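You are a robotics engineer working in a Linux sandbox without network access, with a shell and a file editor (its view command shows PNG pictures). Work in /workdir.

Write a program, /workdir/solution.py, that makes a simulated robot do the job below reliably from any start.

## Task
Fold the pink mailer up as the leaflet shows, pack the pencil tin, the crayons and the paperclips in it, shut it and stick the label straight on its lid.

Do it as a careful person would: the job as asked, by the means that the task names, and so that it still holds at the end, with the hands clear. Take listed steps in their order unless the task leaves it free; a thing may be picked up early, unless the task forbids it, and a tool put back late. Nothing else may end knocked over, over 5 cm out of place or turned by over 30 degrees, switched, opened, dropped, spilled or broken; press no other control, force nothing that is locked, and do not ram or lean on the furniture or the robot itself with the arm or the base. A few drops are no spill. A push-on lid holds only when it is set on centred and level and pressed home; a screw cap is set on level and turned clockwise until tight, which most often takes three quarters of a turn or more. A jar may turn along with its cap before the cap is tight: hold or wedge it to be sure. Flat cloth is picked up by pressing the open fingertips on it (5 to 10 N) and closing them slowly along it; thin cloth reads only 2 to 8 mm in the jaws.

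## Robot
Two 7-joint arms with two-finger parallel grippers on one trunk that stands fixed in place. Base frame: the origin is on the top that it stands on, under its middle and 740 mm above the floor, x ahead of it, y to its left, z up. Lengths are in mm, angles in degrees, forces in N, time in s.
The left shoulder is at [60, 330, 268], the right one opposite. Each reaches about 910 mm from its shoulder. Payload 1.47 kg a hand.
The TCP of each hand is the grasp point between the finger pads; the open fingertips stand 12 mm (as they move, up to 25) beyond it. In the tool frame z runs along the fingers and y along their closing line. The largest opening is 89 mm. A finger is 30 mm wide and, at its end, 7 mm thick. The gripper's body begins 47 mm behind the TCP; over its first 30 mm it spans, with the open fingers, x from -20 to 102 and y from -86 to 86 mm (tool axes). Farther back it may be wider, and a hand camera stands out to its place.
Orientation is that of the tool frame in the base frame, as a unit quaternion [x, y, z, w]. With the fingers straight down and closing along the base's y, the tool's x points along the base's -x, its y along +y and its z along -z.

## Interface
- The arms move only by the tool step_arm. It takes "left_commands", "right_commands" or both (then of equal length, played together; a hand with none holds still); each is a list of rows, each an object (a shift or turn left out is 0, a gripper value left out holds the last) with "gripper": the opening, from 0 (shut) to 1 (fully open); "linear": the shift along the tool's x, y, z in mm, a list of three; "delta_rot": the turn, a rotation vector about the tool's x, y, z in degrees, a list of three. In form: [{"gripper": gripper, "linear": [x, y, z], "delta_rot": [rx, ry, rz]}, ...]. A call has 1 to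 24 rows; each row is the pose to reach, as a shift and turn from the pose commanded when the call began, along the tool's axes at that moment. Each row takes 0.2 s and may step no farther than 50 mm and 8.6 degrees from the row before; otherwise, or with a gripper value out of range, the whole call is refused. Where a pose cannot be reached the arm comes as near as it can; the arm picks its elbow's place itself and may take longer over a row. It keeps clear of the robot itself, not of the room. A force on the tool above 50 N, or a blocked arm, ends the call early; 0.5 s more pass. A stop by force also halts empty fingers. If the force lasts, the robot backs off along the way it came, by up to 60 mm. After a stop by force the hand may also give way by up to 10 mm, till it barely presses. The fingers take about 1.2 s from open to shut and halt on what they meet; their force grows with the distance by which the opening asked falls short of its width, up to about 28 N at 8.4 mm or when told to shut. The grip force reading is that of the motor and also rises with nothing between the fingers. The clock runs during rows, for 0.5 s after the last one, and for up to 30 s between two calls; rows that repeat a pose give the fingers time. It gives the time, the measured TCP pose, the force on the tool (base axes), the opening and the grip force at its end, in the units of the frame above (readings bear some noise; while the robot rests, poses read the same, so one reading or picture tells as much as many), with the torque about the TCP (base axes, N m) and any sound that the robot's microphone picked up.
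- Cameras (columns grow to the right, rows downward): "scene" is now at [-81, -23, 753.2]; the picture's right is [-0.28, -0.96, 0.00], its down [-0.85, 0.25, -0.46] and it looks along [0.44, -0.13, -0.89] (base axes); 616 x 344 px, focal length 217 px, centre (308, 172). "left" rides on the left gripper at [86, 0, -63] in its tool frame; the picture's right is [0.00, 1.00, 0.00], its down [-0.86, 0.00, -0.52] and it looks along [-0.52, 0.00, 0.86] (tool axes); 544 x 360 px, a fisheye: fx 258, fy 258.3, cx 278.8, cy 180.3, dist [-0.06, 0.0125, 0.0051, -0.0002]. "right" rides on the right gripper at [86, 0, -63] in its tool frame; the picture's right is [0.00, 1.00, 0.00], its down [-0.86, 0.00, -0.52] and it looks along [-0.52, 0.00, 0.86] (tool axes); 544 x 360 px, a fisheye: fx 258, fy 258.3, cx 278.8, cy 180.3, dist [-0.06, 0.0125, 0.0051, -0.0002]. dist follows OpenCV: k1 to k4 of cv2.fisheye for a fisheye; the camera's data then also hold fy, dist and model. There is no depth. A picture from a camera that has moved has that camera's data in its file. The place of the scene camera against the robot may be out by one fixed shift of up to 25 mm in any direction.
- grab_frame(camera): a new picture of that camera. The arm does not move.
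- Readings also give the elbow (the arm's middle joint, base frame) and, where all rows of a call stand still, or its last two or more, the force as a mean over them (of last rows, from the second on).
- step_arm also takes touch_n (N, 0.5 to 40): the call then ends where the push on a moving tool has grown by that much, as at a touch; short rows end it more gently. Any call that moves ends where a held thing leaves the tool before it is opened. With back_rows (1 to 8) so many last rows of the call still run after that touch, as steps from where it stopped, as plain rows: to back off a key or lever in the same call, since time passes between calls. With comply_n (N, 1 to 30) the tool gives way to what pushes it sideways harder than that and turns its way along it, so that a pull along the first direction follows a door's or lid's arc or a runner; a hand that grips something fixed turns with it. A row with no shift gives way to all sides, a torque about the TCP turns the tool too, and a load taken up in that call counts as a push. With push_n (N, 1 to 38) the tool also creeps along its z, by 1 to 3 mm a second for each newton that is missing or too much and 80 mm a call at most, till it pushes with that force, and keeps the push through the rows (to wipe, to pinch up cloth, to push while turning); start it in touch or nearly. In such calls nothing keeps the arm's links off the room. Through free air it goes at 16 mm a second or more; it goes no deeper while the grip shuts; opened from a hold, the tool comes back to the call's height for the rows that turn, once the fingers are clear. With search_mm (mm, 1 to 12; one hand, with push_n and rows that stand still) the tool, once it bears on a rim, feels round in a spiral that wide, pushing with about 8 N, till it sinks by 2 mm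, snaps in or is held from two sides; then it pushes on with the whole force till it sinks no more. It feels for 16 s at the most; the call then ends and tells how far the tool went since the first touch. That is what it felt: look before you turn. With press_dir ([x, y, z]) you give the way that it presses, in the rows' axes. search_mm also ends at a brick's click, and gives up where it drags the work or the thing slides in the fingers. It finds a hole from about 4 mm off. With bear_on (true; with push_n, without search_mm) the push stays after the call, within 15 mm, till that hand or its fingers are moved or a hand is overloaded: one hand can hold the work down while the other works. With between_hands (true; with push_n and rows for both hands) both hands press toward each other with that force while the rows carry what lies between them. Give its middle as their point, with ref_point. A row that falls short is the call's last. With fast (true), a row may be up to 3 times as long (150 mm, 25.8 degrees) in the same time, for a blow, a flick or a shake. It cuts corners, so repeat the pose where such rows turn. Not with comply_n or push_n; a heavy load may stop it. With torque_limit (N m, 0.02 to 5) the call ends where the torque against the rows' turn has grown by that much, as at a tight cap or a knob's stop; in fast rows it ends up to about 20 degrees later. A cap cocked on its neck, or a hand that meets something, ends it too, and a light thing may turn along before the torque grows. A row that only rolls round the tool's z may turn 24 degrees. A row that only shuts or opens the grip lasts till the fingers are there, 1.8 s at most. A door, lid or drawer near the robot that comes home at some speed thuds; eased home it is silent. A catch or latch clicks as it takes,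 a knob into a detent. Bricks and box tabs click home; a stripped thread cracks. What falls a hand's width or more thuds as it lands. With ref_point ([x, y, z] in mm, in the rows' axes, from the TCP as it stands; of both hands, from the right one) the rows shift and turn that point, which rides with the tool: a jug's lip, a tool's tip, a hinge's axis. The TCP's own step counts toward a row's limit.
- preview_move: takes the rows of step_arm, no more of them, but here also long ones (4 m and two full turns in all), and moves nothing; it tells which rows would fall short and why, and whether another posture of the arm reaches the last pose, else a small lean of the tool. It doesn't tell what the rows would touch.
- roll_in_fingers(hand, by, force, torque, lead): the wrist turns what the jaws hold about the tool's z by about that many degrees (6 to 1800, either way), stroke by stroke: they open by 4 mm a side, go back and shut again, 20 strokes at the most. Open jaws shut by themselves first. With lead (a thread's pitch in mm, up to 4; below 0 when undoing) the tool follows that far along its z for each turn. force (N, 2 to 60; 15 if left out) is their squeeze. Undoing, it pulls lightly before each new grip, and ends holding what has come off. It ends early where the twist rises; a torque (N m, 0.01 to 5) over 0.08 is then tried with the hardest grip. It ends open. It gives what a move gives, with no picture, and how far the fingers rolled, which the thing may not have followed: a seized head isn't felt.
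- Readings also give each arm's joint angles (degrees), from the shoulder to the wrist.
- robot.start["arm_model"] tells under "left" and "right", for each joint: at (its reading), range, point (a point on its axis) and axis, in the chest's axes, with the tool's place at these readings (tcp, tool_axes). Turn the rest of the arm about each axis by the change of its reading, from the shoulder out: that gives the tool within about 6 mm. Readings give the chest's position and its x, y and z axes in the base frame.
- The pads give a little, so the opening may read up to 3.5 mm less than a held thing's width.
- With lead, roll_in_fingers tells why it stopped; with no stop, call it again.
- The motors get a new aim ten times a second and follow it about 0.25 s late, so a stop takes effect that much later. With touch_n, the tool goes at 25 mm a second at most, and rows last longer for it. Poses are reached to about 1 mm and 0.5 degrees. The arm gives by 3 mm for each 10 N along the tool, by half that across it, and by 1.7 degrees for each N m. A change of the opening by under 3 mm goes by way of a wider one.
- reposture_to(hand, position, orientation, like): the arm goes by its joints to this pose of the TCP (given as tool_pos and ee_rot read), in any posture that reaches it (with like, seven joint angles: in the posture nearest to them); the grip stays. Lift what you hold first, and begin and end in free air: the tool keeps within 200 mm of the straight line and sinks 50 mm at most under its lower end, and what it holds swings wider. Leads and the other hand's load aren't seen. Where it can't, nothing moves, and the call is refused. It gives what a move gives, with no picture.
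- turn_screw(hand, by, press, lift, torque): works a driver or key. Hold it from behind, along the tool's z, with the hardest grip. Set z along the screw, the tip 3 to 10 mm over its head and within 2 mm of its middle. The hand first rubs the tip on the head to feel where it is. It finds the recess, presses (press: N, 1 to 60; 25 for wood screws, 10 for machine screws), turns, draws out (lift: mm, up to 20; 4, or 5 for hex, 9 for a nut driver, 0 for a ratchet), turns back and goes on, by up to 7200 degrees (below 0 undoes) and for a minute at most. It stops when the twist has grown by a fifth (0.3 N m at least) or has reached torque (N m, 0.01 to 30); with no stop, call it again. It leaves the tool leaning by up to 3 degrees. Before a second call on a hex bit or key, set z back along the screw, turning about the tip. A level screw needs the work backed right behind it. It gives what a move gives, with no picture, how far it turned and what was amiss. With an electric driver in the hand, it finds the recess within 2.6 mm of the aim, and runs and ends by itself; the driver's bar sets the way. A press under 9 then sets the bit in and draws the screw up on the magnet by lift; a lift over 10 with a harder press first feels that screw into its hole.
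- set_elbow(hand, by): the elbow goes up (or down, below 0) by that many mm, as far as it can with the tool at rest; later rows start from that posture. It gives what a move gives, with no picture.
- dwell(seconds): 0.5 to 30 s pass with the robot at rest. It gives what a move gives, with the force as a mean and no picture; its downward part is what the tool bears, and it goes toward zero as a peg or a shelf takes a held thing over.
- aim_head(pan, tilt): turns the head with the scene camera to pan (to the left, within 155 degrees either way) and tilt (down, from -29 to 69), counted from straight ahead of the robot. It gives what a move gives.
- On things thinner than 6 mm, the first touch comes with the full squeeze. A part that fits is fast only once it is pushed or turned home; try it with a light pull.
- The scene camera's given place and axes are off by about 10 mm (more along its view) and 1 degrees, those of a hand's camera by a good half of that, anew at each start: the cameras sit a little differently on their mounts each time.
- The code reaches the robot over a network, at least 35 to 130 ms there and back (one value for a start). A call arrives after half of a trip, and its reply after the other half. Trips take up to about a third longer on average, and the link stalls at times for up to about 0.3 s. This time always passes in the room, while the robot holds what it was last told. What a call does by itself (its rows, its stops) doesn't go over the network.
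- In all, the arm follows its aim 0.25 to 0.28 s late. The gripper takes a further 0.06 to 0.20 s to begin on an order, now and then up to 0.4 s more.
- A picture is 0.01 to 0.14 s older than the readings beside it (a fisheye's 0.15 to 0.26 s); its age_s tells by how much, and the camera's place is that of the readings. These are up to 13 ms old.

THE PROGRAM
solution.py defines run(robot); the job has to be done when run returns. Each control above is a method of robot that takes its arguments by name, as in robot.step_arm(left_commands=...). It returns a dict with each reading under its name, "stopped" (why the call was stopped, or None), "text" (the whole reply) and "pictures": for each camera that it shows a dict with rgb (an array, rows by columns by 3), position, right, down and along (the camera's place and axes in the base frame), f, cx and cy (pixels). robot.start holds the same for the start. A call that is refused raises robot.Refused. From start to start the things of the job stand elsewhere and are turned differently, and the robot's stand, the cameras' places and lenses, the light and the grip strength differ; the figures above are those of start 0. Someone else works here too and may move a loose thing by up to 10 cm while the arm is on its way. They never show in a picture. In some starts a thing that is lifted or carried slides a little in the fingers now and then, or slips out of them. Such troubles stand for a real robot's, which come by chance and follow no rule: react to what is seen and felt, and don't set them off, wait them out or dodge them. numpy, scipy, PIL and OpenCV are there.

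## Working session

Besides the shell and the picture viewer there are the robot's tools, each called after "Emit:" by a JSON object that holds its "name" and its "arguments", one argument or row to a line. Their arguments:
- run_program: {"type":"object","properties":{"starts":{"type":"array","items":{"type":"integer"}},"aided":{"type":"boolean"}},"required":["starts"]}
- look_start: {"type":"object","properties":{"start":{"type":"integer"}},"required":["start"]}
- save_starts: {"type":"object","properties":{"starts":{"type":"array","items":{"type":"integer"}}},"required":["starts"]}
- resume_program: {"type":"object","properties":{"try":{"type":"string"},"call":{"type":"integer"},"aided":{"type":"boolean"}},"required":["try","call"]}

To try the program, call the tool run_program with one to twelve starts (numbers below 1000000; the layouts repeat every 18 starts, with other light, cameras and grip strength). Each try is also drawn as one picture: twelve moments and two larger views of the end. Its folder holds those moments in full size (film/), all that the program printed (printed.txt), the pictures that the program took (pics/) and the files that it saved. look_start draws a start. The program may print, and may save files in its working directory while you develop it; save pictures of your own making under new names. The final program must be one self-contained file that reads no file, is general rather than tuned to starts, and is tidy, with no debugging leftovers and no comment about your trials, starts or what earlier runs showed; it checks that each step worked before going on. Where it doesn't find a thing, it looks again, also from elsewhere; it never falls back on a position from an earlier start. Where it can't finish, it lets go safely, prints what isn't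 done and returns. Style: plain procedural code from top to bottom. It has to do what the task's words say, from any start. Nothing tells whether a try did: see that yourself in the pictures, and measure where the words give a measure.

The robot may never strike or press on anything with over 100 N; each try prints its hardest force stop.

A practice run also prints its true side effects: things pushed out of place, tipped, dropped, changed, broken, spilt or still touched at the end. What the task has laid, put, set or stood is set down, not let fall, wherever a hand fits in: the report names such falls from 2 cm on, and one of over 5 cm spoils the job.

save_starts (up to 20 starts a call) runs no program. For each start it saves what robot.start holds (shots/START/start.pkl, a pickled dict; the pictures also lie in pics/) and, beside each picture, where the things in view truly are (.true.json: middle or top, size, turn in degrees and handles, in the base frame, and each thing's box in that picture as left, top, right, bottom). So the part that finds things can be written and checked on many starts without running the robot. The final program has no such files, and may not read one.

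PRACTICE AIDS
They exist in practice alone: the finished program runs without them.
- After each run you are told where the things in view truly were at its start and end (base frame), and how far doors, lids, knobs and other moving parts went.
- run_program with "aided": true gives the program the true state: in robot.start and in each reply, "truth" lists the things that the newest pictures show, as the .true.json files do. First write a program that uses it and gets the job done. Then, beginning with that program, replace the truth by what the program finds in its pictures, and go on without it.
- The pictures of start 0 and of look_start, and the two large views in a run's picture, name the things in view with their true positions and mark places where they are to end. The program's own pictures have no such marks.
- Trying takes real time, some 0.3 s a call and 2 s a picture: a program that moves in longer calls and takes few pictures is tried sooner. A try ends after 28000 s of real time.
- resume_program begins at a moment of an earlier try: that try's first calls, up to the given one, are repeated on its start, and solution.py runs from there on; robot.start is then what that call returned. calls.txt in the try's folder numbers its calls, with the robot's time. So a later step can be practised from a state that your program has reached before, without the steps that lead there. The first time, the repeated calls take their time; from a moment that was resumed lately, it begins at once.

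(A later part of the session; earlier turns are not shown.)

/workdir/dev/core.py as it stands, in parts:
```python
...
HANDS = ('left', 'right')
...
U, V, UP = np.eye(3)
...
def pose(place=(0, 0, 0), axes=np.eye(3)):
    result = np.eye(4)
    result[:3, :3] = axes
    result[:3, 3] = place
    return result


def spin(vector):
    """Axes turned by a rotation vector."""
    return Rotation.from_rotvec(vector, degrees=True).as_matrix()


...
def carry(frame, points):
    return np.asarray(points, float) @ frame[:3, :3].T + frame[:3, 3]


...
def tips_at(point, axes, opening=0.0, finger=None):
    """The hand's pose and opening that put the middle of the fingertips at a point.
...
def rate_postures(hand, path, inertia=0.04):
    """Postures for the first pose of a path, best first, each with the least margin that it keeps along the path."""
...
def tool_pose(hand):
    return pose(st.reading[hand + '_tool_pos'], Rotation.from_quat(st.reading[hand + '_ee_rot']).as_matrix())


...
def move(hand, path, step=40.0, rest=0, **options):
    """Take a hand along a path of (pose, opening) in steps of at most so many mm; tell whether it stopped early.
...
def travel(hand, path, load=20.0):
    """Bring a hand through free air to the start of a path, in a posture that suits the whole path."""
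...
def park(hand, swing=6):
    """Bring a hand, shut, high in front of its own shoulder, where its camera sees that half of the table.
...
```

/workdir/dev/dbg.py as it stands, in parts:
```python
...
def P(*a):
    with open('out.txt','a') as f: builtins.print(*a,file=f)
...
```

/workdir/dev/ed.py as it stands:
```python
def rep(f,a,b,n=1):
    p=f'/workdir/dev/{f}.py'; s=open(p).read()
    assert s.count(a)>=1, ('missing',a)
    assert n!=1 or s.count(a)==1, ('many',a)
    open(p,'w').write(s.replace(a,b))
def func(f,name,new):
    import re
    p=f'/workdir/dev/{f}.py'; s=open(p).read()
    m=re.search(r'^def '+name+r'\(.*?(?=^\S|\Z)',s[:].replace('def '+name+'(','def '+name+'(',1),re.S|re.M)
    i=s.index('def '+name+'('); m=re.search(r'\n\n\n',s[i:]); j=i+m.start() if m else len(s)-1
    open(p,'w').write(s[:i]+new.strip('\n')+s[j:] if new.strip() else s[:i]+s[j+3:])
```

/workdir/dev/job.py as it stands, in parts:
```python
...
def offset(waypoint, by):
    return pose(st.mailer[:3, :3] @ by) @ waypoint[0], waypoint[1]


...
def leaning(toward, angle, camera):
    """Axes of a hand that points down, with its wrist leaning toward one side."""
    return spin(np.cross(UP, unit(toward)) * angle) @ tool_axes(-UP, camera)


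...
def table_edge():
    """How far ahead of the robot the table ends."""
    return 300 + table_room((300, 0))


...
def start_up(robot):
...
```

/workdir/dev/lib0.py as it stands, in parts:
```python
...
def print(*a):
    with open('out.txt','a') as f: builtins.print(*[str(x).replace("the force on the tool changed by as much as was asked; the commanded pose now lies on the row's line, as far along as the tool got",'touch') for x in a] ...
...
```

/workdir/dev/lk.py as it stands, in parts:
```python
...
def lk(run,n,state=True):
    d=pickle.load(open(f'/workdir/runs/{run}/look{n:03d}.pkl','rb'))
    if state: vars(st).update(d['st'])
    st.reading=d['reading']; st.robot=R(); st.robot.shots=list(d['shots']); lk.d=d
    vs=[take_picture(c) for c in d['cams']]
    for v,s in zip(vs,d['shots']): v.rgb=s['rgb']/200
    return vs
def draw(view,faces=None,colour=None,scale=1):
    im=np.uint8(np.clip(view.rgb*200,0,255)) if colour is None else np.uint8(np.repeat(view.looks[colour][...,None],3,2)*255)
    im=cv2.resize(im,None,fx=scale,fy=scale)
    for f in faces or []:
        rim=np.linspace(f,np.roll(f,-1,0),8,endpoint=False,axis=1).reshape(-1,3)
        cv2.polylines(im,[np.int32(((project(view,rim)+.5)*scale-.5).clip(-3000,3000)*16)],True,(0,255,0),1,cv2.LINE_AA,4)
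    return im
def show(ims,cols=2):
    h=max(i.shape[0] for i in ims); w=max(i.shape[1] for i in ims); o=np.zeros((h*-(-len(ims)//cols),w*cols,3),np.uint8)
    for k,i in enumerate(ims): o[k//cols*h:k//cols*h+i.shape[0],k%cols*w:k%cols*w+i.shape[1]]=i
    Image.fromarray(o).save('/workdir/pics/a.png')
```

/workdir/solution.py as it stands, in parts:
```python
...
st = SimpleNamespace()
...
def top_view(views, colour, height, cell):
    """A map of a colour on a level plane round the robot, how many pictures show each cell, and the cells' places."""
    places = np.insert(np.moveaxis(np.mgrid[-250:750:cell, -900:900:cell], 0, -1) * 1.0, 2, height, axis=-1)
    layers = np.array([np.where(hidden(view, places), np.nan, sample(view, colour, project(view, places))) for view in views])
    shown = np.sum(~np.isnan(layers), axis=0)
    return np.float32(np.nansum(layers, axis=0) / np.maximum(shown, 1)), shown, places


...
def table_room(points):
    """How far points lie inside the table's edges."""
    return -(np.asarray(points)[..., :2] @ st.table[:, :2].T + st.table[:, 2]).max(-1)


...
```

Emit:
{"name": "run_program", "arguments": {
  "starts": [15,33,69,25,27,28,30,36],
  "aided": true
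}}

```text
start 15: the program ran to its end; ended at 910 s after 518 calls; force stops 2, the hardest at 56 N; side effects: none; picture: runs/072_start15/film.png
truly, at the start (base frame, mm): pink mailer middle [113.0, -151.0, 2.0], turned -93.0 degrees; pencil tin middle [323.0, 153.0, 8.0], turned 153.0 degrees; pink mailer inside top [117.0, -151.0, 3.0], turned -93.0 degrees; crayons middle [169.0, 237.0, 9.0], turned -62.0 degrees; paperclips middle [69.0, 216.0, 8.0], turned 121.0 degrees; label middle [289.0, -464.0, 75.0], turned -87.0 degrees; leaflet middle [549.0, -125.0, 133.0], turned -91.0 degrees; pink mailer left lid wing middle [321.0, -37.0, 2.0], turned to 0.0 degrees (shut 90.0, open 0.0); pink mailer right lid wing middle [307.0, -287.0, 2.0], turned to 0.0 degrees (shut 90.0, open 0.0); pink mailer tuck flap middle [410.0, -167.0, 2.0], turned to -0.0 degrees (shut 90.0, open 0.0); pink mailer lid middle [314.0, -162.0, 2.0], turned to -0.0 degrees (shut 90.0, open 0.0); label feeder middle [322.0, -463.0, 38.0], turned -87.0 degrees; pink mailer right back ear middle [206.0, -290.0, 2.0], turned to 0.0 degrees (shut 90.0, open 0.0); pink mailer left back ear middle [221.0, -23.0, 2.0], turned to 0.0 degrees (shut 90.0, open 0.0); pink mailer back wall middle [215.0, -156.0, 2.0], turned to -0.0 degrees (shut 90.0, open 0.0); pink mailer right outer wall middle [105.0, -297.0, 2.0], turned to -0.0 degrees (shut 90.0, open 0.0)
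truly, at the end (base frame, mm): pink mailer middle [428.0, 195.0, 2.0], turned 115.0 degrees; pencil tin middle [255.0, -635.0, 8.0], turned 153.0 degrees; pink mailer inside top [424.0, 194.0, 3.0], turned 115.0 degrees; crayons middle [410.0, 206.0, 12.0], turned 18.0 degrees; paperclips middle [21.0, 279.0, 8.0], turned 120.0 degrees; label middle [289.0, -464.0, 75.0], turned -87.0 degrees; pink mailer right lid wing middle [321.0, 284.0, 139.0], turned to 0.1 degrees (shut 90.0, open 0.0); pink mailer lid middle [373.0, 170.0, 139.0], turned to 1.2 degrees (shut 90.0, open 0.0); pink mailer back wall middle [370.0, 169.0, 39.0], turned to 90.8 degrees (shut 90.0, open 0.0); pink mailer right wall top middle [384.0, 291.0, 77.0], turned to 81.4 degrees (shut 90.0, open 0.0); pink mailer tuck flap middle [383.0, 175.0, 234.0], turned to 13.8 degrees (shut 90.0, open 0.0); pink mailer right outer wall middle [383.0, 294.0, 39.0], turned to 89.7 degrees (shut 90.0, open 0.0); pink mailer right inner wall middle [386.0, 288.0, 41.0], turned to 98.0 degrees (shut 90.0, open 0.0); pink mailer left lid wing middle [425.0, 56.0, 139.0], turned to 0.7 degrees (shut 90.0, open 0.0); pink mailer left wall top middle [472.0, 100.0, 77.0], turned to 81.4 degrees (shut 90.0, open 0.0); pink mailer front wall middle [486.0, 222.0, 39.0], turned to 89.8 degrees (shut 90.0, open 0.0)
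truly, parts that move: pink mailer left lid wing turns from 90 (shut) to 0 (open) degrees: 0 at the start, 0 to 2.4 on the way, 0.7 at the end; pink mailer right lid wing turns from 90 (shut) to 0 (open) degrees: 0 at the start, 0 to 0.2 on the way, 0.1 at the end; pink mailer tuck flap turns from 90 (shut) to 0 (open) degrees: -0 at the start, -0.7 to 13.8 on the way, 13.8 at the end; pink mailer lid turns from 90 (shut) to 0 (open) degrees: -0 at the start, -12.9 to 6.7 on the way, 1.2 at the end; pink mailer right back ear turns from 90 (shut) to 0 (open) degrees: 0 at the start, -71.4 to 154.1 on the way, 89.6 at the end; pink mailer left back ear turns from 90 (shut) to 0 (open) degrees: 0 at the start, -71.4 to 157.9 on the way, 89.6 at the end; pink mailer back wall turns from 90 (shut) to 0 (open) degrees: -0 at the start, -0 to 160.1 on the way, 90.8 at the end; pink mailer right outer wall turns from 90 (shut) to 0 (open) degrees: -0 at the start, -0.1 to 90.3 on the way, 89.7 at the end
Stopped: the left hand cannot reach its work. Not done: packing it, shutting it, sticking the label on.

start 33: the program ran to its end; ended at 1247 s after 684 calls; force stops 1, the hardest at 50 N; side effects: none; picture: runs/072_start33/film.png
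truly, at the start (base frame, mm): pink mailer middle [113.0, -151.0, 2.0], turned -93.0 degrees; pencil tin middle [323.0, 152.0, 8.0], turned 153.0 degrees; pink mailer inside top [117.0, -151.0, 3.0], turned -93.0 degrees; crayons middle [169.0, 237.0, 9.0], turned -62.0 degrees; paperclips middle [69.0, 216.0, 8.0], turned 121.0 degrees; label middle [288.0, -464.0, 75.0], turned -87.0 degrees; label feeder middle [321.0, -463.0, 38.0], turned -87.0 degrees; pink mailer right lid wing middle [307.0, -287.0, 2.0], turned to 0.0 degrees (shut 90.0, open 0.0); leaflet middle [549.0, -125.0, 133.0], turned -91.0 degrees; pink mailer tuck flap middle [410.0, -168.0, 2.0], turned to -0.0 degrees (shut 90.0, open 0.0); pink mailer left lid wing middle [321.0, -37.0, 2.0], turned to 0.0 degrees (shut 90.0, open 0.0); pink mailer lid middle [314.0, -162.0, 2.0], turned to -0.0 degrees (shut 90.0, open 0.0); pink mailer right back ear middle [206.0, -290.0, 2.0], turned to 0.0 degrees (shut 90.0, open 0.0); pink mailer left back ear middle [221.0, -23.0, 2.0], turned to 0.0 degrees (shut 90.0, open 0.0); pink mailer back wall middle [215.0, -157.0, 2.0], turned to -0.0 degrees (shut 90.0, open 0.0); pink mailer right outer wall middle [105.0, -297.0, 2.0], turned to -0.0 degrees (shut 90.0, open 0.0)
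truly, at the end (base frame, mm): pink mailer middle [322.0, 48.0, 2.0], turned 94.0 degrees; label middle [324.0, 62.0, 76.0], turned -86.0 degrees; label feeder middle [321.0, -463.0, 38.0], turned -87.0 degrees; pink mailer right wall top middle [314.0, 153.0, 77.0], turned to 83.3 degrees (shut 90.0, open 0.0); pink mailer right outer wall middle [314.0, 157.0, 39.0], turned to 89.7 degrees (shut 90.0, open 0.0); pink mailer right inner wall middle [315.0, 150.0, 40.0], turned to 96.1 degrees (shut 90.0, open 0.0); pink mailer right lid wing middle [314.0, 141.0, 46.0], turned to 98.4 degrees (shut 90.0, open 0.0); leaflet middle [550.0, -125.0, 133.0], turned -91.0 degrees; pink mailer left wall top middle [329.0, -57.0, 77.0], turned to 88.5 degrees (shut 90.0, open 0.0); pink mailer lid middle [321.0, 48.0, 74.0], turned to 91.1 degrees (shut 90.0, open 0.0); pink mailer left outer wall middle [329.0, -60.0, 39.0], turned to 89.6 degrees (shut 90.0, open 0.0); pink mailer front wall middle [386.0, 53.0, 39.0], turned to 89.2 degrees (shut 90.0, open 0.0); pink mailer tuck flap middle [383.0, 53.0, 38.0], turned to 88.6 degrees (shut 90.0, open 0.0); pink mailer left inner wall middle [328.0, -53.0, 40.0], turned to 91.0 degrees (shut 90.0, open 0.0)
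truly, parts that move: pink mailer right lid wing turns from 90 (shut) to 0 (open) degrees: 0 at the start, 0 to 168.3 on the way, 98.4 at the end; pink mailer tuck flap turns from 90 (shut) to 0 (open) degrees: -0 at the start, -1 to 128.2 on the way, 88.6 at the end; pink mailer left lid wing turns from 90 (shut) to 0 (open) degrees: 0 at the start, 0 to 170.5 on the way, 99.4 at the end; pink mailer lid turns from 90 (shut) to 0 (open) degrees: -0 at the start, -12.6 to 91.1 on the way, 91.1 at the end; pink mailer right back ear turns from 90 (shut) to 0 (open) degrees: 0 at the start, -72.2 to 157.1 on the way, 89.6 at the end; pink mailer left back ear turns from 90 (shut) to 0 (open) degrees: 0 at the start, -72.2 to 160.3 on the way, 89.6 at the end; pink mailer back wall turns from 90 (shut) to 0 (open) degrees: -0 at the start, -0 to 160.4 on the way, 91 at the end; pink mailer right outer wall turns from 90 (shut) to 0 (open) degrees: -0 at the start, -0.1 to 92.8 on the way, 89.7 at the end
The mailer is folded, packed, shut and labelled.

start 69: the program ran to its end; ended at 293 s after 180 calls; force stops 0; side effects: order pencils on the floor; order pencils was dropped, not set down; picture: runs/072_start69/film.png
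truly, at the start (base frame, mm): pink mailer middle [113.0, -151.0, 2.0], turned -93.0 degrees; pencil tin middle [323.0, 153.0, 8.0], turned 153.0 degrees; pink mailer inside top [117.0, -151.0, 3.0], turned -93.0 degrees; crayons middle [169.0, 237.0, 9.0], turned -62.0 degrees; paperclips middle [69.0, 216.0, 8.0], turned 121.0 degrees; label middle [289.0, -464.0, 75.0], turned -87.0 degrees; pink mailer right lid wing middle [307.0, -287.0, 2.0], turned to 0.0 degrees (shut 90.0, open 0.0); leaflet middle [549.0, -125.0, 133.0], turned -91.0 degrees; pink mailer left lid wing middle [321.0, -37.0, 2.0], turned to 0.0 degrees (shut 90.0, open 0.0); pink mailer tuck flap middle [410.0, -167.0, 2.0], turned to -0.0 degrees (shut 90.0, open 0.0); pink mailer lid middle [314.0, -162.0, 2.0], turned to -0.0 degrees (shut 90.0, open 0.0); label feeder middle [322.0, -463.0, 38.0], turned -87.0 degrees; pink mailer right back ear middle [206.0, -290.0, 2.0], turned to 0.0 degrees (shut 90.0, open 0.0); pink mailer left back ear middle [221.0, -23.0, 2.0], turned to 0.0 degrees (shut 90.0, open 0.0); pink mailer back wall middle [215.0, -156.0, 2.0], turned to -0.0 degrees (shut 90.0, open 0.0); pink mailer left inner wall middle [126.0, 76.0, 2.0], turned to 0.0 degrees (shut 90.0, open 0.0)
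truly, at the end (base frame, mm): pink mailer middle [157.0, -131.0, 2.0], turned 81.0 degrees; pencil tin middle [-141.0, 681.0, -732.0], turned -7.0 degrees; pink mailer inside top [153.0, -131.0, 3.0], turned 81.0 degrees; crayons middle [295.0, 454.0, 9.0], turned -61.0 degrees; paperclips middle [508.0, 212.0, 8.0], turned 129.0 degrees; label middle [289.0, -464.0, 75.0], turned -87.0 degrees; label feeder middle [322.0, -463.0, 38.0], turned -87.0 degrees
truly, parts that move: pink mailer right lid wing turns from 90 (shut) to 0 (open) degrees: 0 at the start, 0 to 0.1 on the way, 0 at the end; pink mailer left lid wing turns from 90 (shut) to 0 (open) degrees: 0 at the start, 0 to 0.1 on the way, 0.1 at the end; pink mailer tuck flap turns from 90 (shut) to 0 (open) degrees: -0 at the start, -0 to -0 on the way, 0 at the end; pink mailer lid turns from 90 (shut) to 0 (open) degrees: -0 at the start, -0 to -0 on the way, -0 at the end; pink mailer right back ear turns from 90 (shut) to 0 (open) degrees: 0 at the start, 0 to 0.1 on the way, 0.1 at the end; pink mailer left back ear turns from 90 (shut) to 0 (open) degrees: 0 at the start, 0 to 0.1 on the way, 0.1 at the end; pink mailer back wall turns from 90 (shut) to 0 (open) degrees: -0 at the start, -0 to -0 on the way, 0 at the end; pink mailer left inner wall turns from 90 (shut) to 0 (open) degrees: 0 at the start, 0 to 0 on the way, -0 at the end
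Stopped: the pencil tin could not be found. Not done: folding the mailer, packing it, shutting it, sticking the label on.

start 25: the program ran to its end; ended at 1027 s after 560 calls; force stops 0; side effects: none; picture: runs/072_start25/film.png
truly, at the start (base frame, mm): pink mailer middle [249.0, 146.0, 2.0], turned 114.0 degrees; pencil tin middle [62.0, -194.0, 8.0], turned -100.0 degrees; pink mailer inside top [245.0, 144.0, 3.0], turned 114.0 degrees; crayons middle [336.0, -204.0, 9.0], turned -23.0 degrees; paperclips middle [225.0, -166.0, 8.0], turned 109.0 degrees; label middle [155.0, 480.0, 75.0], turned 77.0 degrees; pink mailer left inner wall middle [341.0, -61.0, 2.0], turned to 0.0 degrees (shut 90.0, open 0.0); pink mailer left wall top middle [325.0, -25.0, 2.0], turned to 0.0 degrees (shut 90.0, open 0.0); pink mailer left outer wall middle [308.0, 13.0, 2.0], turned to -0.0 degrees (shut 90.0, open 0.0); pink mailer left front ear middle [395.0, 65.0, 2.0], turned to -0.0 degrees (shut 90.0, open 0.0); pink mailer front wall middle [341.0, 187.0, 2.0], turned to 0.0 degrees (shut 90.0, open 0.0); pink mailer left back ear middle [212.0, -17.0, 2.0], turned to 0.0 degrees (shut 90.0, open 0.0); pink mailer right front ear middle [285.0, 309.0, 2.0], turned to -0.0 degrees (shut 90.0, open 0.0); pink mailer right outer wall middle [189.0, 279.0, 2.0], turned to -0.0 degrees (shut 90.0, open 0.0); pink mailer left lid wing middle [116.0, -51.0, 2.0], turned to 0.0 degrees (shut 90.0, open 0.0); pink mailer right wall top middle [172.0, 317.0, 2.0], turned to 0.0 degrees (shut 90.0, open 0.0)
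truly, at the end (base frame, mm): label middle [356.0, 62.0, 76.0], turned 93.0 degrees; pink mailer right wall top middle [351.0, 155.0, 77.0], turned to 90.9 degrees (shut 90.0, open 0.0); pink mailer right outer wall middle [351.0, 158.0, 39.0], turned to 89.6 degrees (shut 90.0, open 0.0); pink mailer right lid wing middle [351.0, 142.0, 46.0], turned to 99.8 degrees (shut 90.0, open 0.0); pink mailer right inner wall middle [351.0, 151.0, 39.0], turned to 88.6 degrees (shut 90.0, open 0.0); pink mailer left wall top middle [365.0, -55.0, 77.0], turned to 81.9 degrees (shut 90.0, open 0.0); pink mailer lid middle [358.0, 50.0, 74.0], turned to 91.1 degrees (shut 90.0, open 0.0); label feeder middle [123.0, 487.0, 38.0], turned 77.0 degrees; pink mailer left outer wall middle [365.0, -59.0, 39.0], turned to 89.7 degrees (shut 90.0, open 0.0); pink mailer front wall middle [423.0, 54.0, 39.0], turned to 89.2 degrees (shut 90.0, open 0.0); pink mailer tuck flap middle [419.0, 54.0, 38.0], turned to 88.6 degrees (shut 90.0, open 0.0); pink mailer left inner wall middle [365.0, -52.0, 41.0], turned to 97.5 degrees (shut 90.0, open 0.0)
truly, parts that move: pink mailer left inner wall turns from 90 (shut) to 0 (open) degrees: 0 at the start, 0 to 107.2 on the way, 97.5 at the end; pink mailer left wall top turns from 90 (shut) to 0 (open) degrees: 0 at the start, 0 to 81.9 on the way, 81.9 at the end; pink mailer left outer wall turns from 90 (shut) to 0 (open) degrees: -0 at the start, -0.1 to 90.4 on the way, 89.7 at the end; pink mailer left front ear turns from 90 (shut) to 0 (open) degrees: -0 at the start, -5.5 to 146.7 on the way, 89.6 at the end; pink mailer front wall turns from 90 (shut) to 0 (open) degrees: 0 at the start, 0 to 138.5 on the way, 89.2 at the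 end; pink mailer left back ear turns from 90 (shut) to 0 (open) degrees: 0 at the start, -72.1 to 162 on the way, 89.6 at the end; pink mailer right front ear turns from 90 (shut) to 0 (open) degrees: -0 at the start, -5.5 to 150 on the way, 89.6 at the end; pink mailer right outer wall turns from 90 (shut) to 0 (open) degrees: -0 at the start, -0.1 to 92.7 on the way, 89.6 at the end
The mailer is folded, packed, shut and labelled.

start 27: the program ran to its end; ended at 959 s after 532 calls; force stops 0; side effects: none; picture: runs/072_start27/film.png
truly, at the start (base frame, mm): pink mailer middle [282.0, 83.0, 2.0], turned 78.0 degrees; pencil tin middle [202.0, -346.0, 8.0], turned 119.0 degrees; pink mailer inside top [278.0, 84.0, 3.0], turned 78.0 degrees; crayons middle [340.0, -223.0, 9.0], turned -81.0 degrees; paperclips middle [69.0, -139.0, 8.0], turned -79.0 degrees; label middle [287.0, 498.0, 75.0], turned 128.0 degrees; pink mailer right front ear middle [408.0, 193.0, 2.0], turned to -0.0 degrees (shut 90.0, open 0.0); pink mailer right outer wall middle [312.0, 226.0, 2.0], turned to -0.0 degrees (shut 90.0, open 0.0); pink mailer right wall top middle [321.0, 266.0, 2.0], turned to 0.0 degrees (shut 90.0, open 0.0); pink mailer right inner wall middle [330.0, 305.0, 2.0], turned to 0.0 degrees (shut 90.0, open 0.0); pink mailer front wall middle [380.0, 62.0, 2.0], turned to 0.0 degrees (shut 90.0, open 0.0); pink mailer left front ear middle [351.0, -69.0, 2.0], turned to -0.0 degrees (shut 90.0, open 0.0); pink mailer right back ear middle [212.0, 235.0, 2.0], turned to 0.0 degrees (shut 90.0, open 0.0); pink mailer left wall top middle [242.0, -99.0, 2.0], turned to 0.0 degrees (shut 90.0, open 0.0); pink mailer left inner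 wall middle [233.0, -139.0, 2.0], turned to 0.0 degrees (shut 90.0, open 0.0); pink mailer left outer wall middle [251.0, -59.0, 2.0], turned to -0.0 degrees (shut 90.0, open 0.0)
truly, at the end (base frame, mm): label middle [354.0, 62.0, 76.0], turned 94.0 degrees; pink mailer right wall top middle [348.0, 155.0, 77.0], turned to 88.9 degrees (shut 90.0, open 0.0); label feeder middle [261.0, 477.0, 38.0], turned 128.0 degrees; pink mailer right outer wall middle [348.0, 158.0, 39.0], turned to 89.6 degrees (shut 90.0, open 0.0); pink mailer right lid wing middle [348.0, 143.0, 46.0], turned to 97.3 degrees (shut 90.0, open 0.0); pink mailer right inner wall middle [348.0, 151.0, 40.0], turned to 90.5 degrees (shut 90.0, open 0.0); pink mailer left wall top middle [362.0, -55.0, 77.0], turned to 82.2 degrees (shut 90.0, open 0.0); pink mailer lid middle [355.0, 50.0, 74.0], turned to 91.1 degrees (shut 90.0, open 0.0); pink mailer left outer wall middle [363.0, -58.0, 39.0], turned to 89.7 degrees (shut 90.0, open 0.0); pink mailer front wall middle [420.0, 54.0, 39.0], turned to 89.2 degrees (shut 90.0, open 0.0); pink mailer tuck flap middle [417.0, 54.0, 38.0], turned to 88.6 degrees (shut 90.0, open 0.0); pink mailer left inner wall middle [362.0, -51.0, 40.0], turned to 97.2 degrees (shut 90.0, open 0.0)
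truly, parts that move: pink mailer right front ear turns from 90 (shut) to 0 (open) degrees: -0 at the start, -5.8 to 149 on the way, 89.6 at the end; pink mailer right outer wall turns from 90 (shut) to 0 (open) degrees: -0 at the start, -0.1 to 90.3 on the way, 89.6 at the end; pink mailer right wall top turns from 90 (shut) to 0 (open) degrees: 0 at the start, 0 to 98 on the way, 88.9 at the end; pink mailer right inner wall turns from 90 (shut) to 0 (open) degrees: 0 at the start, 0 to 109.9 on the way, 90.5 at the end; pink mailer front wall turns from 90 (shut) to 0 (open) degrees: 0 at the start, 0 to 138.7 on the way, 89.2 at the end; pink mailer left front ear turns from 90 (shut) to 0 (open) degrees: -0 at the start, -5.8 to 147.6 on the way, 89.6 at the end; pink mailer right back ear turns from 90 (shut) to 0 (open) degrees: 0 at the start, -73.4 to 155.4 on the way, 89.6 at the end; pink mailer left wall top turns from 90 (shut) to 0 (open) degrees: 0 at the start, 0 to 82.2 on the way, 82.2 at the end
The mailer is folded, packed, shut and labelled.

start 28: the program ran to its end; ended at 953 s after 536 calls; force stops 0; side effects: none; picture: runs/072_start28/film.png
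truly, at the start (base frame, mm): pink mailer middle [242.0, 185.0, 2.0], turned 70.0 degrees; pencil tin middle [25.0, -145.0, 8.0], turned 83.0 degrees; pink mailer inside top [238.0, 186.0, 3.0], turned 70.0 degrees; crayons middle [354.0, -111.0, 9.0], turned 179.0 degrees; paperclips middle [309.0, -245.0, 8.0], turned -60.0 degrees; label middle [207.0, 564.0, 75.0], turned 82.0 degrees; pink mailer right inner wall middle [320.0, 398.0, 2.0], turned to 0.0 degrees (shut 90.0, open 0.0); pink mailer right wall top middle [306.0, 360.0, 2.0], turned to 0.0 degrees (shut 90.0, open 0.0); pink mailer right front ear middle [382.0, 276.0, 2.0], turned to -0.0 degrees (shut 90.0, open 0.0); pink mailer right outer wall middle [292.0, 322.0, 2.0], turned to -0.0 degrees (shut 90.0, open 0.0); pink mailer left front ear middle [290.0, 24.0, 2.0], turned to -0.0 degrees (shut 90.0, open 0.0); pink mailer front wall middle [337.0, 150.0, 2.0], turned to 0.0 degrees (shut 90.0, open 0.0); pink mailer right back ear middle [194.0, 345.0, 2.0], turned to 0.0 degrees (shut 90.0, open 0.0); label feeder middle [174.0, 568.0, 38.0], turned 82.0 degrees; pink mailer back wall middle [147.0, 219.0, 2.0], turned to -0.0 degrees (shut 90.0, open 0.0); pink mailer right lid wing middle [95.0, 371.0, 2.0], turned to 0.0 degrees (shut 90.0, open 0.0)
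truly, at the end (base frame, mm): label middle [355.0, 63.0, 76.0], turned 93.0 degrees; pink mailer right wall top middle [350.0, 156.0, 77.0], turned to 82.9 degrees (shut 90.0, open 0.0); pink mailer right outer wall middle [350.0, 159.0, 39.0], turned to 89.7 degrees (shut 90.0, open 0.0); pink mailer right inner wall middle [350.0, 152.0, 40.0], turned to 96.5 degrees (shut 90.0, open 0.0); pink mailer right lid wing middle [349.0, 143.0, 46.0], turned to 98.0 degrees (shut 90.0, open 0.0); pink mailer left wall top middle [363.0, -54.0, 77.0], turned to 82.3 degrees (shut 90.0, open 0.0); pink mailer lid middle [356.0, 51.0, 74.0], turned to 91.1 degrees (shut 90.0, open 0.0); label feeder middle [174.0, 568.0, 38.0], turned 82.0 degrees; pink mailer left outer wall middle [363.0, -58.0, 39.0], turned to 89.7 degrees (shut 90.0, open 0.0); pink mailer front wall middle [421.0, 55.0, 39.0], turned to 89.2 degrees (shut 90.0, open 0.0); pink mailer tuck flap middle [418.0, 54.0, 38.0], turned to 88.6 degrees (shut 90.0, open 0.0); pink mailer left inner wall middle [363.0, -51.0, 40.0], turned to 97.1 degrees (shut 90.0, open 0.0)
truly, parts that move: pink mailer right inner wall turns from 90 (shut) to 0 (open) degrees: 0 at the start, 0 to 98.8 on the way, 96.5 at the end; pink mailer right wall top turns from 90 (shut) to 0 (open) degrees: 0 at the start, 0 to 99.4 on the way, 82.9 at the end; pink mailer right front ear turns from 90 (shut) to 0 (open) degrees: -0 at the start, -6 to 149.2 on the way, 89.6 at the end; pink mailer right outer wall turns from 90 (shut) to 0 (open) degrees: -0 at the start, -0.1 to 90.3 on the way, 89.7 at the end; pink mailer left front ear turns from 90 (shut) to 0 (open) degrees: -0 at the start, -6 to 148 on the way, 89.6 at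 the end; pink mailer front wall turns from 90 (shut) to 0 (open) degrees: 0 at the start, 0 to 138.8 on the way, 89.2 at the end; pink mailer right back ear turns from 90 (shut) to 0 (open) degrees: 0 at the start, -72.4 to 156.3 on the way, 89.6 at the end; pink mailer back wall turns from 90 (shut) to 0 (open) degrees: -0 at the start, -0 to 160.4 on the way, 91 at the end
The mailer is folded, packed, shut and labelled.

start 30: the program ran to its end; ended at 983 s after 546 calls; force stops 0; side effects: none; picture: runs/072_start30/film.png
truly, at the start (base frame, mm): pink mailer middle [243.0, 150.0, 2.0], turned 61.0 degrees; pencil tin middle [34.0, -206.0, 8.0], turned 162.0 degrees; pink mailer inside top [239.0, 152.0, 3.0], turned 61.0 degrees; crayons middle [194.0, -182.0, 9.0], turned 3.0 degrees; paperclips middle [346.0, -170.0, 8.0], turned 34.0 degrees; label middle [126.0, 480.0, 75.0], turned 76.0 degrees; pink mailer right wall top middle [334.0, 313.0, 2.0], turned to 0.0 degrees (shut 90.0, open 0.0); pink mailer right outer wall middle [314.0, 277.0, 2.0], turned to -0.0 degrees (shut 90.0, open 0.0); pink mailer right front ear middle [395.0, 218.0, 2.0], turned to -0.0 degrees (shut 90.0, open 0.0); pink mailer right inner wall middle [354.0, 348.0, 2.0], turned to 0.0 degrees (shut 90.0, open 0.0); pink mailer front wall middle [331.0, 100.0, 2.0], turned to 0.0 degrees (shut 90.0, open 0.0); pink mailer left front ear middle [264.0, -16.0, 2.0], turned to -0.0 degrees (shut 90.0, open 0.0); pink mailer right back ear middle [221.0, 316.0, 2.0], turned to 0.0 degrees (shut 90.0, open 0.0); pink mailer back wall middle [154.0, 200.0, 2.0], turned to -0.0 degrees (shut 90.0, open 0.0); pink mailer left outer wall middle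 [171.0, 23.0, 2.0], turned to -0.0 degrees (shut 90.0, open 0.0); pink mailer right lid wing middle [128.0, 358.0, 2.0], turned to 0.0 degrees (shut 90.0, open 0.0)
truly, at the end (base frame, mm): label middle [355.0, 60.0, 76.0], turned 94.0 degrees; pink mailer right wall top middle [350.0, 155.0, 77.0], turned to 82.5 degrees (shut 90.0, open 0.0); pink mailer right outer wall middle [349.0, 158.0, 39.0], turned to 89.7 degrees (shut 90.0, open 0.0); pink mailer right inner wall middle [350.0, 151.0, 40.0], turned to 96.9 degrees (shut 90.0, open 0.0); pink mailer right lid wing middle [349.0, 142.0, 46.0], turned to 98.8 degrees (shut 90.0, open 0.0); pink mailer left wall top middle [364.0, -55.0, 77.0], turned to 87.2 degrees (shut 90.0, open 0.0); pink mailer lid middle [356.0, 50.0, 74.0], turned to 91.1 degrees (shut 90.0, open 0.0); pink mailer left outer wall middle [364.0, -58.0, 39.0], turned to 89.6 degrees (shut 90.0, open 0.0); pink mailer front wall middle [421.0, 54.0, 39.0], turned to 89.2 degrees (shut 90.0, open 0.0); pink mailer tuck flap middle [418.0, 54.0, 38.0], turned to 88.6 degrees (shut 90.0, open 0.0); pink mailer left inner wall middle [363.0, -51.0, 40.0], turned to 92.3 degrees (shut 90.0, open 0.0); label feeder middle [94.0, 488.0, 38.0], turned 76.0 degrees
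truly, parts that move: pink mailer right wall top turns from 90 (shut) to 0 (open) degrees: 0 at the start, 0 to 99.3 on the way, 82.5 at the end; pink mailer right outer wall turns from 90 (shut) to 0 (open) degrees: -0 at the start, -0.1 to 90.3 on the way, 89.7 at the end; pink mailer right front ear turns from 90 (shut) to 0 (open) degrees: -0 at the start, -5.4 to 149.1 on the way, 89.6 at the end; pink mailer right inner wall turns from 90 (shut) to 0 (open) degrees: 0 at the start, 0 to 99 on the way, 96.9 at the end; pink mailer front wall turns from 90 (shut) to 0 (open) degrees: 0 at the start, 0 to 138.4 on the way, 89.2 at the end; pink mailer left front ear turns from 90 (shut) to 0 (open) degrees: -0 at the start, -5.4 to 148.8 on the way, 89.6 at the end; pink mailer right back ear turns from 90 (shut) to 0 (open) degrees: 0 at the start, -73.8 to 155.8 on the way, 89.6 at the end; pink mailer back wall turns from 90 (shut) to 0 (open) degrees: -0 at the start, -0 to 160.9 on the way, 91 at the end
The mailer is folded, packed, shut and labelled.

start 36: the program ran to its end; ended at 999 s after 535 calls; force stops 0; side effects: none; picture: runs/072_start36/film.png
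truly, at the start (base frame, mm): pink mailer middle [274.0, -97.0, 2.0], turned 91.0 degrees; pencil tin middle [30.0, -553.0, 8.0], turned -59.0 degrees; pink mailer inside top [270.0, -97.0, 3.0], turned 91.0 degrees; crayons middle [338.0, -481.0, 9.0], turned -88.0 degrees; paperclips middle [189.0, -430.0, 8.0], turned 61.0 degrees; label middle [266.0, 286.0, 75.0], turned 62.0 degrees; pink mailer right front ear middle [371.0, 39.0, 2.0], turned to -0.0 degrees (shut 90.0, open 0.0); pink mailer front wall middle [376.0, -94.0, 2.0], turned to 0.0 degrees (shut 90.0, open 0.0); pink mailer right outer wall middle [271.0, 49.0, 2.0], turned to -0.0 degrees (shut 90.0, open 0.0); pink mailer right wall top middle [270.0, 90.0, 2.0], turned to 0.0 degrees (shut 90.0, open 0.0); pink mailer right inner wall middle [269.0, 130.0, 2.0], turned to 0.0 degrees (shut 90.0, open 0.0); pink mailer left front ear middle [378.0, -228.0, 2.0], turned to -0.0 degrees (shut 90.0, open 0.0); pink mailer right back ear middle [171.0, 34.0, 2.0], turned to 0.0 degrees (shut 90.0, open 0.0); pink mailer left outer wall middle [278.0, -243.0, 2.0], turned to -0.0 degrees (shut 90.0, open 0.0); pink mailer back wall middle [173.0, -100.0, 2.0], turned to -0.0 degrees (shut 90.0, open 0.0); pink mailer left wall top middle [279.0, -284.0, 2.0], turned to 0.0 degrees (shut 90.0, open 0.0)
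truly, at the end (base frame, mm): label middle [356.0, -40.0, 76.0], turned 86.0 degrees; pink mailer left wall top middle [349.0, -157.0, 77.0], turned to 82.3 degrees (shut 90.0, open 0.0); label feeder middle [237.0, 301.0, 38.0], turned 62.0 degrees; pink mailer left outer wall middle [349.0, -161.0, 39.0], turned to 89.7 degrees (shut 90.0, open 0.0); pink mailer left inner wall middle [349.0, -153.0, 40.0], turned to 97.1 degrees (shut 90.0, open 0.0); pink mailer left lid wing middle [349.0, -144.0, 46.0], turned to 100.7 degrees (shut 90.0, open 0.0); pink mailer right wall top middle [364.0, 53.0, 77.0], turned to 82.1 degrees (shut 90.0, open 0.0); pink mailer lid middle [356.0, -52.0, 74.0], turned to 91.1 degrees (shut 90.0, open 0.0); pink mailer front wall middle [421.0, -57.0, 39.0], turned to 89.2 degrees (shut 90.0, open 0.0); pink mailer tuck flap middle [418.0, -57.0, 38.0], turned to 88.6 degrees (shut 90.0, open 0.0); pink mailer right outer wall middle [364.0, 56.0, 39.0], turned to 89.7 degrees (shut 90.0, open 0.0); pink mailer right inner wall middle [363.0, 49.0, 40.0], turned to 97.3 degrees (shut 90.0, open 0.0); pink mailer back wall middle [293.0, -48.0, 39.0], turned to 91.0 degrees (shut 90.0, open 0.0)
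truly, parts that move: pink mailer right front ear turns from 90 (shut) to 0 (open) degrees: -0 at the start, -5.9 to 147.9 on the way, 89.6 at the end; pink mailer front wall turns from 90 (shut) to 0 (open) degrees: 0 at the start, 0 to 138.7 on the way, 89.2 at the end; pink mailer right outer wall turns from 90 (shut) to 0 (open) degrees: -0 at the start, -0.1 to 90.4 on the way, 89.7 at the end; pink mailer right wall top turns from 90 (shut) to 0 (open) degrees: 0 at the start, 0 to 99.3 on the way, 82.1 at the end; pink mailer right inner wall turns from 90 (shut) to 0 (open) degrees: 0 at the start, 0 to 104.7 on the way, 97.3 at the end; pink mailer left front ear turns from 90 (shut) to 0 (open) degrees: -0 at the start, -5.9 to 149.7 on the way, 89.6 at the end; pink mailer right back ear turns from 90 (shut) to 0 (open) degrees: 0 at the start, -74 to 163.4 on the way, 89.6 at the end; pink mailer left outer wall turns from 90 (shut) to 0 (open) degrees: -0 at the start, -0.2 to 93.3 on the way, 89.7 at the end
The mailer is folded, packed, shut and labelled.
```

```bash
cd /workdir; cp solution.py dev/sol_072.py; for s in 15 69 33; do grep -E "STOP|EXTRA|REFUSED|plan_grasp|pack|Stopped|NO" runs/072_start$s/out.txt | grep -v click | sed -E 's/ d\(.*//; s/, approached as far as the arm can//; s/\(the readings.*//' | cut -c1-125; echo; done
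python - <<'E'
import sys,glob; sys.path.insert(0,'dev')
from lk import *
ims=[]
for run in ('072_start69','072_start15'):
    fs=sorted(glob.glob(f'runs/{run}/look*.pkl')); lk(run,int(fs[8][-7:-4])); tab=st.table.copy()
    vs=lk(run,int(fs[0][-7:-4]),False)
    w,_,pl=top_view(vs,'white',0,4); im=np.uint8(np.repeat(w[...,None],3,2)*255); im[abs(table_room(pl))<3]=(255,0,0)
    box=np.maximum.reduce([pl[...,0]-650,-45-pl[...,0],pl[...,1]-425,-675-pl[...,1]]); im[abs(box)<2.5]=(0,200,0)
    ims+=[np.ascontiguousarray(im[::-1,::-1]),draw(vs[0])]
show(ims)
E
```

```text
#70 136s plan_grasp crayo left lean40 66 ASIDE318,411
#93 177s plan_grasp paper left lean40 66 ASIDE427,419
#112 204s plan_grasp penci right lean19 66 ASIDE261,-638
  #389 STOP stopped in row 4 (right hand): the held thing left the tool; the commanded pose is now the measured one
  #406 STOP stopped in row 4 (left hand): the held thing left the tool; the commanded pose is now the measured one
  #434 STOP stopped in row 4 (left hand): the held thing left the tool; the commanded pose is now the measured one
  #435 STOP stopped in row 1 (left hand): the held thing left the tool; the commanded pose is now the measured one
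#455 828s plan_grasp crayo left lean12 66
#474 858s pack crayo at[34.  2. 12.] yaw-90 tilt0
#474 858s plan_grasp paper left lean29 66 ASIDE434,354
  #477 STOP stopped (left hand): the force on the tool passed its limit at 50 N 
  #478 STOP stopped (left hand): the force on the tool passed its limit at 56 N 
  #485 EXTRA {'left hand out of reach': "row 3 (row 3: the arm would meet the robot's body; short by 23.0 mm and 0.0 degrees)
#489 877s plan_grasp paper left lean19 66 ASIDE435,357
  #494 EXTRA {'left hand out of reach': "row 2 (row 2: the arm would meet the robot's body; short by 19.0 mm and 0.0 degrees)
  #498 EXTRA {'left hand out of reach': "row 1 (row 1: the arm would meet the robot's body; short by 25.0 mm and 0.0 degrees)
  #500 EXTRA {'left hand out of reach': "row 1 (row 1: the arm would meet the robot's body; short by 24.0 mm and 0.0 degrees)
#502 892s plan_grasp paper left lean20 66 ASIDE432,356
  #504 EXTRA {'left hand out of reach': "row 2 (row 2: the arm would meet the robot's body; short by 20.0 mm and 0.0 degrees)
  #508 EXTRA {'left hand out of reach': "row 1 (row 1: the arm would meet the robot's body; short by 26.0 mm and 0.0 degrees)
  #510 EXTRA {'left hand out of reach': "row 1 (row 1: the arm would meet the robot's body; short by 21.0 mm and 0.0 degrees)
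#512 901s plan_grasp paper left lean41 66 ASIDE436,350
Stopped: the left hand cannot reach its work. Not done: packing it, shutting it, sticking the label on.
  #514 EXTRA {'left hand out of reach': "row 1 (row 1: the arm would meet the robot's body; short by 7.0 mm and 0.0 degrees)"
  #515 EXTRA {'left hand out of reach': "row 1 (row 1: the arm would meet the robot's body; short by 35.0 mm and 0.0 degrees)

#72 140s plan_grasp crayo left lean40 66 ASIDE320,410
#95 180s plan_grasp paper left lean40 66 ASIDE428,418
  #105 STOP stopped in row 9 (left hand): the held thing left the tool; the commanded pose is now the measured one
#113 205s plan_grasp paper left lean19 66 ASIDE512,207
#137 239s plan_grasp penci left lean12 66 ASIDE448,479
  #151 EXTRA {'heard': 'thud'}
#155 266s spot penci NO q0.00
#162 273s spot penci NO q0.00
#168 280s spot penci NO q0.00
#174 285s spot penci NO q0.00
Stopped: the pencil tin could not be found. Not done: folding the mailer, packing it, shutting it, sticking the label on.

#73 146s plan_grasp crayo left lean40 66 ASIDE317,411
#96 186s plan_grasp paper left lean40 66 ASIDE425,418
#121 224s plan_grasp penci right lean19 66 ASIDE260,-638
  #166 STOP stopped in row 3 (right hand): the force on the tool passed its limit at 50 N 
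  #186 STOP stopped in row 3 (right hand): the held thing left the tool; the commanded pose is now the measured one
  #394 STOP stopped in row 5 (right hand): the held thing left the tool; the commanded pose is now the measured one
#434 815s plan_grasp crayo left lean12 66
#453 846s pack crayo at[31.  2. 12.] yaw-90 tilt0
#453 846s plan_grasp paper left lean12 66
#471 874s pack paper at[-31.   5.  11.] yaw-90 tilt0
#471 874s plan_grasp penci right lean12 66 ASIDE337,-613
#490 904s plan_grasp penci right lean12 66
#509 935s pack penci at[ 8. -7. 28.] yaw0 tilt1
  #623 REFUSED reposture_to it found no way there; nothing moved [289.  23. 216.] [ 15. -31.  58. 150. -48.  35.  18.]
  #624 EXTRA {'right hand out of reach': "row 12 (row 12: the arm would meet the robot's body; short by 20.0 mm and 1.0 degre
The mailer is folded, packed, shut and labelled.
```

View /workdir/pics/a.png

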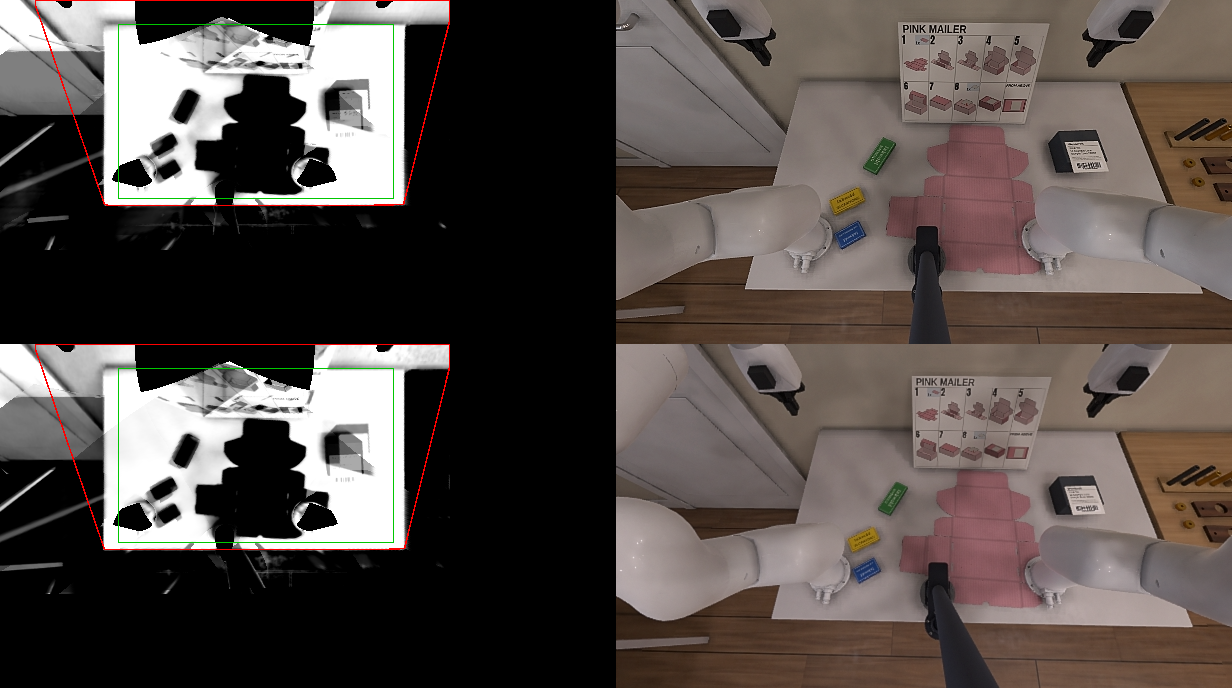

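```bash
cd /workdir && python - <<'E'
import sys; sys.path.insert(0,'dev')
from ed import *
func('see','find_table','''
def find_table(views):
    """The edges of the white top that the robot stands on, as rows of outward normal and offset.

    A pale wall may look like more of it, so it is taken to be nowhere wider than it is at the robot.
    """
    (white, _, places), (pink, _, _) = (top_view(views, colour, 0, 4) for colour in ('white', 'pink'))
    bare = cv2.morphologyEx(np.uint8(white > 0.5), cv2.MORPH_OPEN, np.ones((11, 11), np.uint8))
    patches, _ = label_patches(bare | cv2.dilate(np.uint8(pink > 0.7), np.ones((7, 7), np.uint8)))
    near = np.unique(patches[np.linalg.norm(places, axis=-1) < 350])
    top = np.isin(patches * bare, near[near > 0])
    across = (places[..., 1] * top)[abs(places[:, 0, 0] - 120) < 160]
    sides = [(0, side, -np.median((side * across).max(1))) for side in (1, -1)]
    return np.vstack([ConvexHull(places[top, :2]).equations, sides])
''')
E
./b core see job dbg; cat > dev/t4.py <<'E'
import sys,glob; sys.path.insert(0,'dev')
from lk import *
res={}
for d in sorted(glob.glob('runs/06[2-9]_*')+glob.glob('runs/07*')):
    run=d[5:]; fs=sorted(glob.glob(f'runs/{run}/look*.pkl'))
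    if len(fs)<9: continue
    try:
        lk(run,int(fs[8][-7:-4])); vs=lk(run,int(fs[0][-7:-4]),False); st.table=find_table(vs)
    except Exception as e: continue
    m=min(table_room(p[:3,3]) for p in st.places.values())
    res.setdefault(int(run.split('start')[1])%18,[]).append('%d/%d/%d(%d)'%(-st.table[-2,2],-st.table[-1,2],table_edge(),m))
for k in sorted(res): print(k,*sorted(set(res[k]))[:5])
E
python dev/t4.py
cat > dev/x7.py <<'E'

def _run(robot):
    start_up(robot); st.table=np.array([[1,0,-426.]]); st.blocks['x']=(pose((0,0,5000)),0,0)
    for h in HANDS: park(h)
    col=np.array([60,330,0.])
    for hand,head,lh,lean,roll in [(h,a,b,l,r) for h,a,b in (('right',-90,-70),('right',-130,-80),('left',-60,-40),('left',0,0),('left',90,70)) for l in (30,45,60) for r in (0,90)]:
        out=spin(UP*head)@U; d=spin(UP*lh)@U; axes=leaning(d,lean,spin(UP*roll)@d)
        path=[tips_at(col+out*r+UP*z,axes) for r,z in ((190,90),(150,24),(72,24))]
        try:
            m=rate_postures(hand,path)[1][0]
            if m<0: P(hand,head,lh,lean,roll,'no',round(m)); continue
            travel(hand,path); move(hand,path[1:],step=6,touch_n=6); T=tool_pose(hand)
            P('R',hand,head,lh,lean,roll,'m',round(m),'tip r',round(np.linalg.norm((carry(T,(0,0,24))-col)[:2])),st.reading['stopped'] and 'touch')
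            move(hand,path[1::-1]); park(hand)
        except Failed as e: P(e)
E
./b core see job dbg x7
```

```text
02:45:54
0 468/900/426(88) 472/900/426(88)
1 468/900/430(73) 472/900/426(71) 472/900/426(72)
2 468/900/426(125) 468/900/426(126)
3 664/532/426(82)
4 768/428/422(135) 772/424/426(133)
5 468/900/426(100) 472/900/426(101)
6 768/428/426(143) 768/432/426(143) 772/428/426(143)
7 764/432/426(89) 768/432/426(89)
8 420/900/378(150)
9 668/528/425(86) 668/532/426(87) 668/532/430(89) 668/900/426(85)
10 768/428/426(71) 768/432/426(72) 768/436/426(71)
11 764/436/426(156) 768/428/426(155)
12 768/428/426(79) 768/428/426(80) 768/432/426(80)
13 768/430/426(95) 768/432/427(94) 768/900/426(92)
14 468/900/426(114) 468/900/426(115)
15 476/720/674(143) 480/716/674(143) 480/718/674(143) 480/720/674(141) 480/720/674(142)
16 416/900/378(64) 416/900/378(65) 420/900/378(65) 420/900/381(65)
17 750/432/426(125) 768/428/426(127) 768/432/426(126)
02:46:32
```

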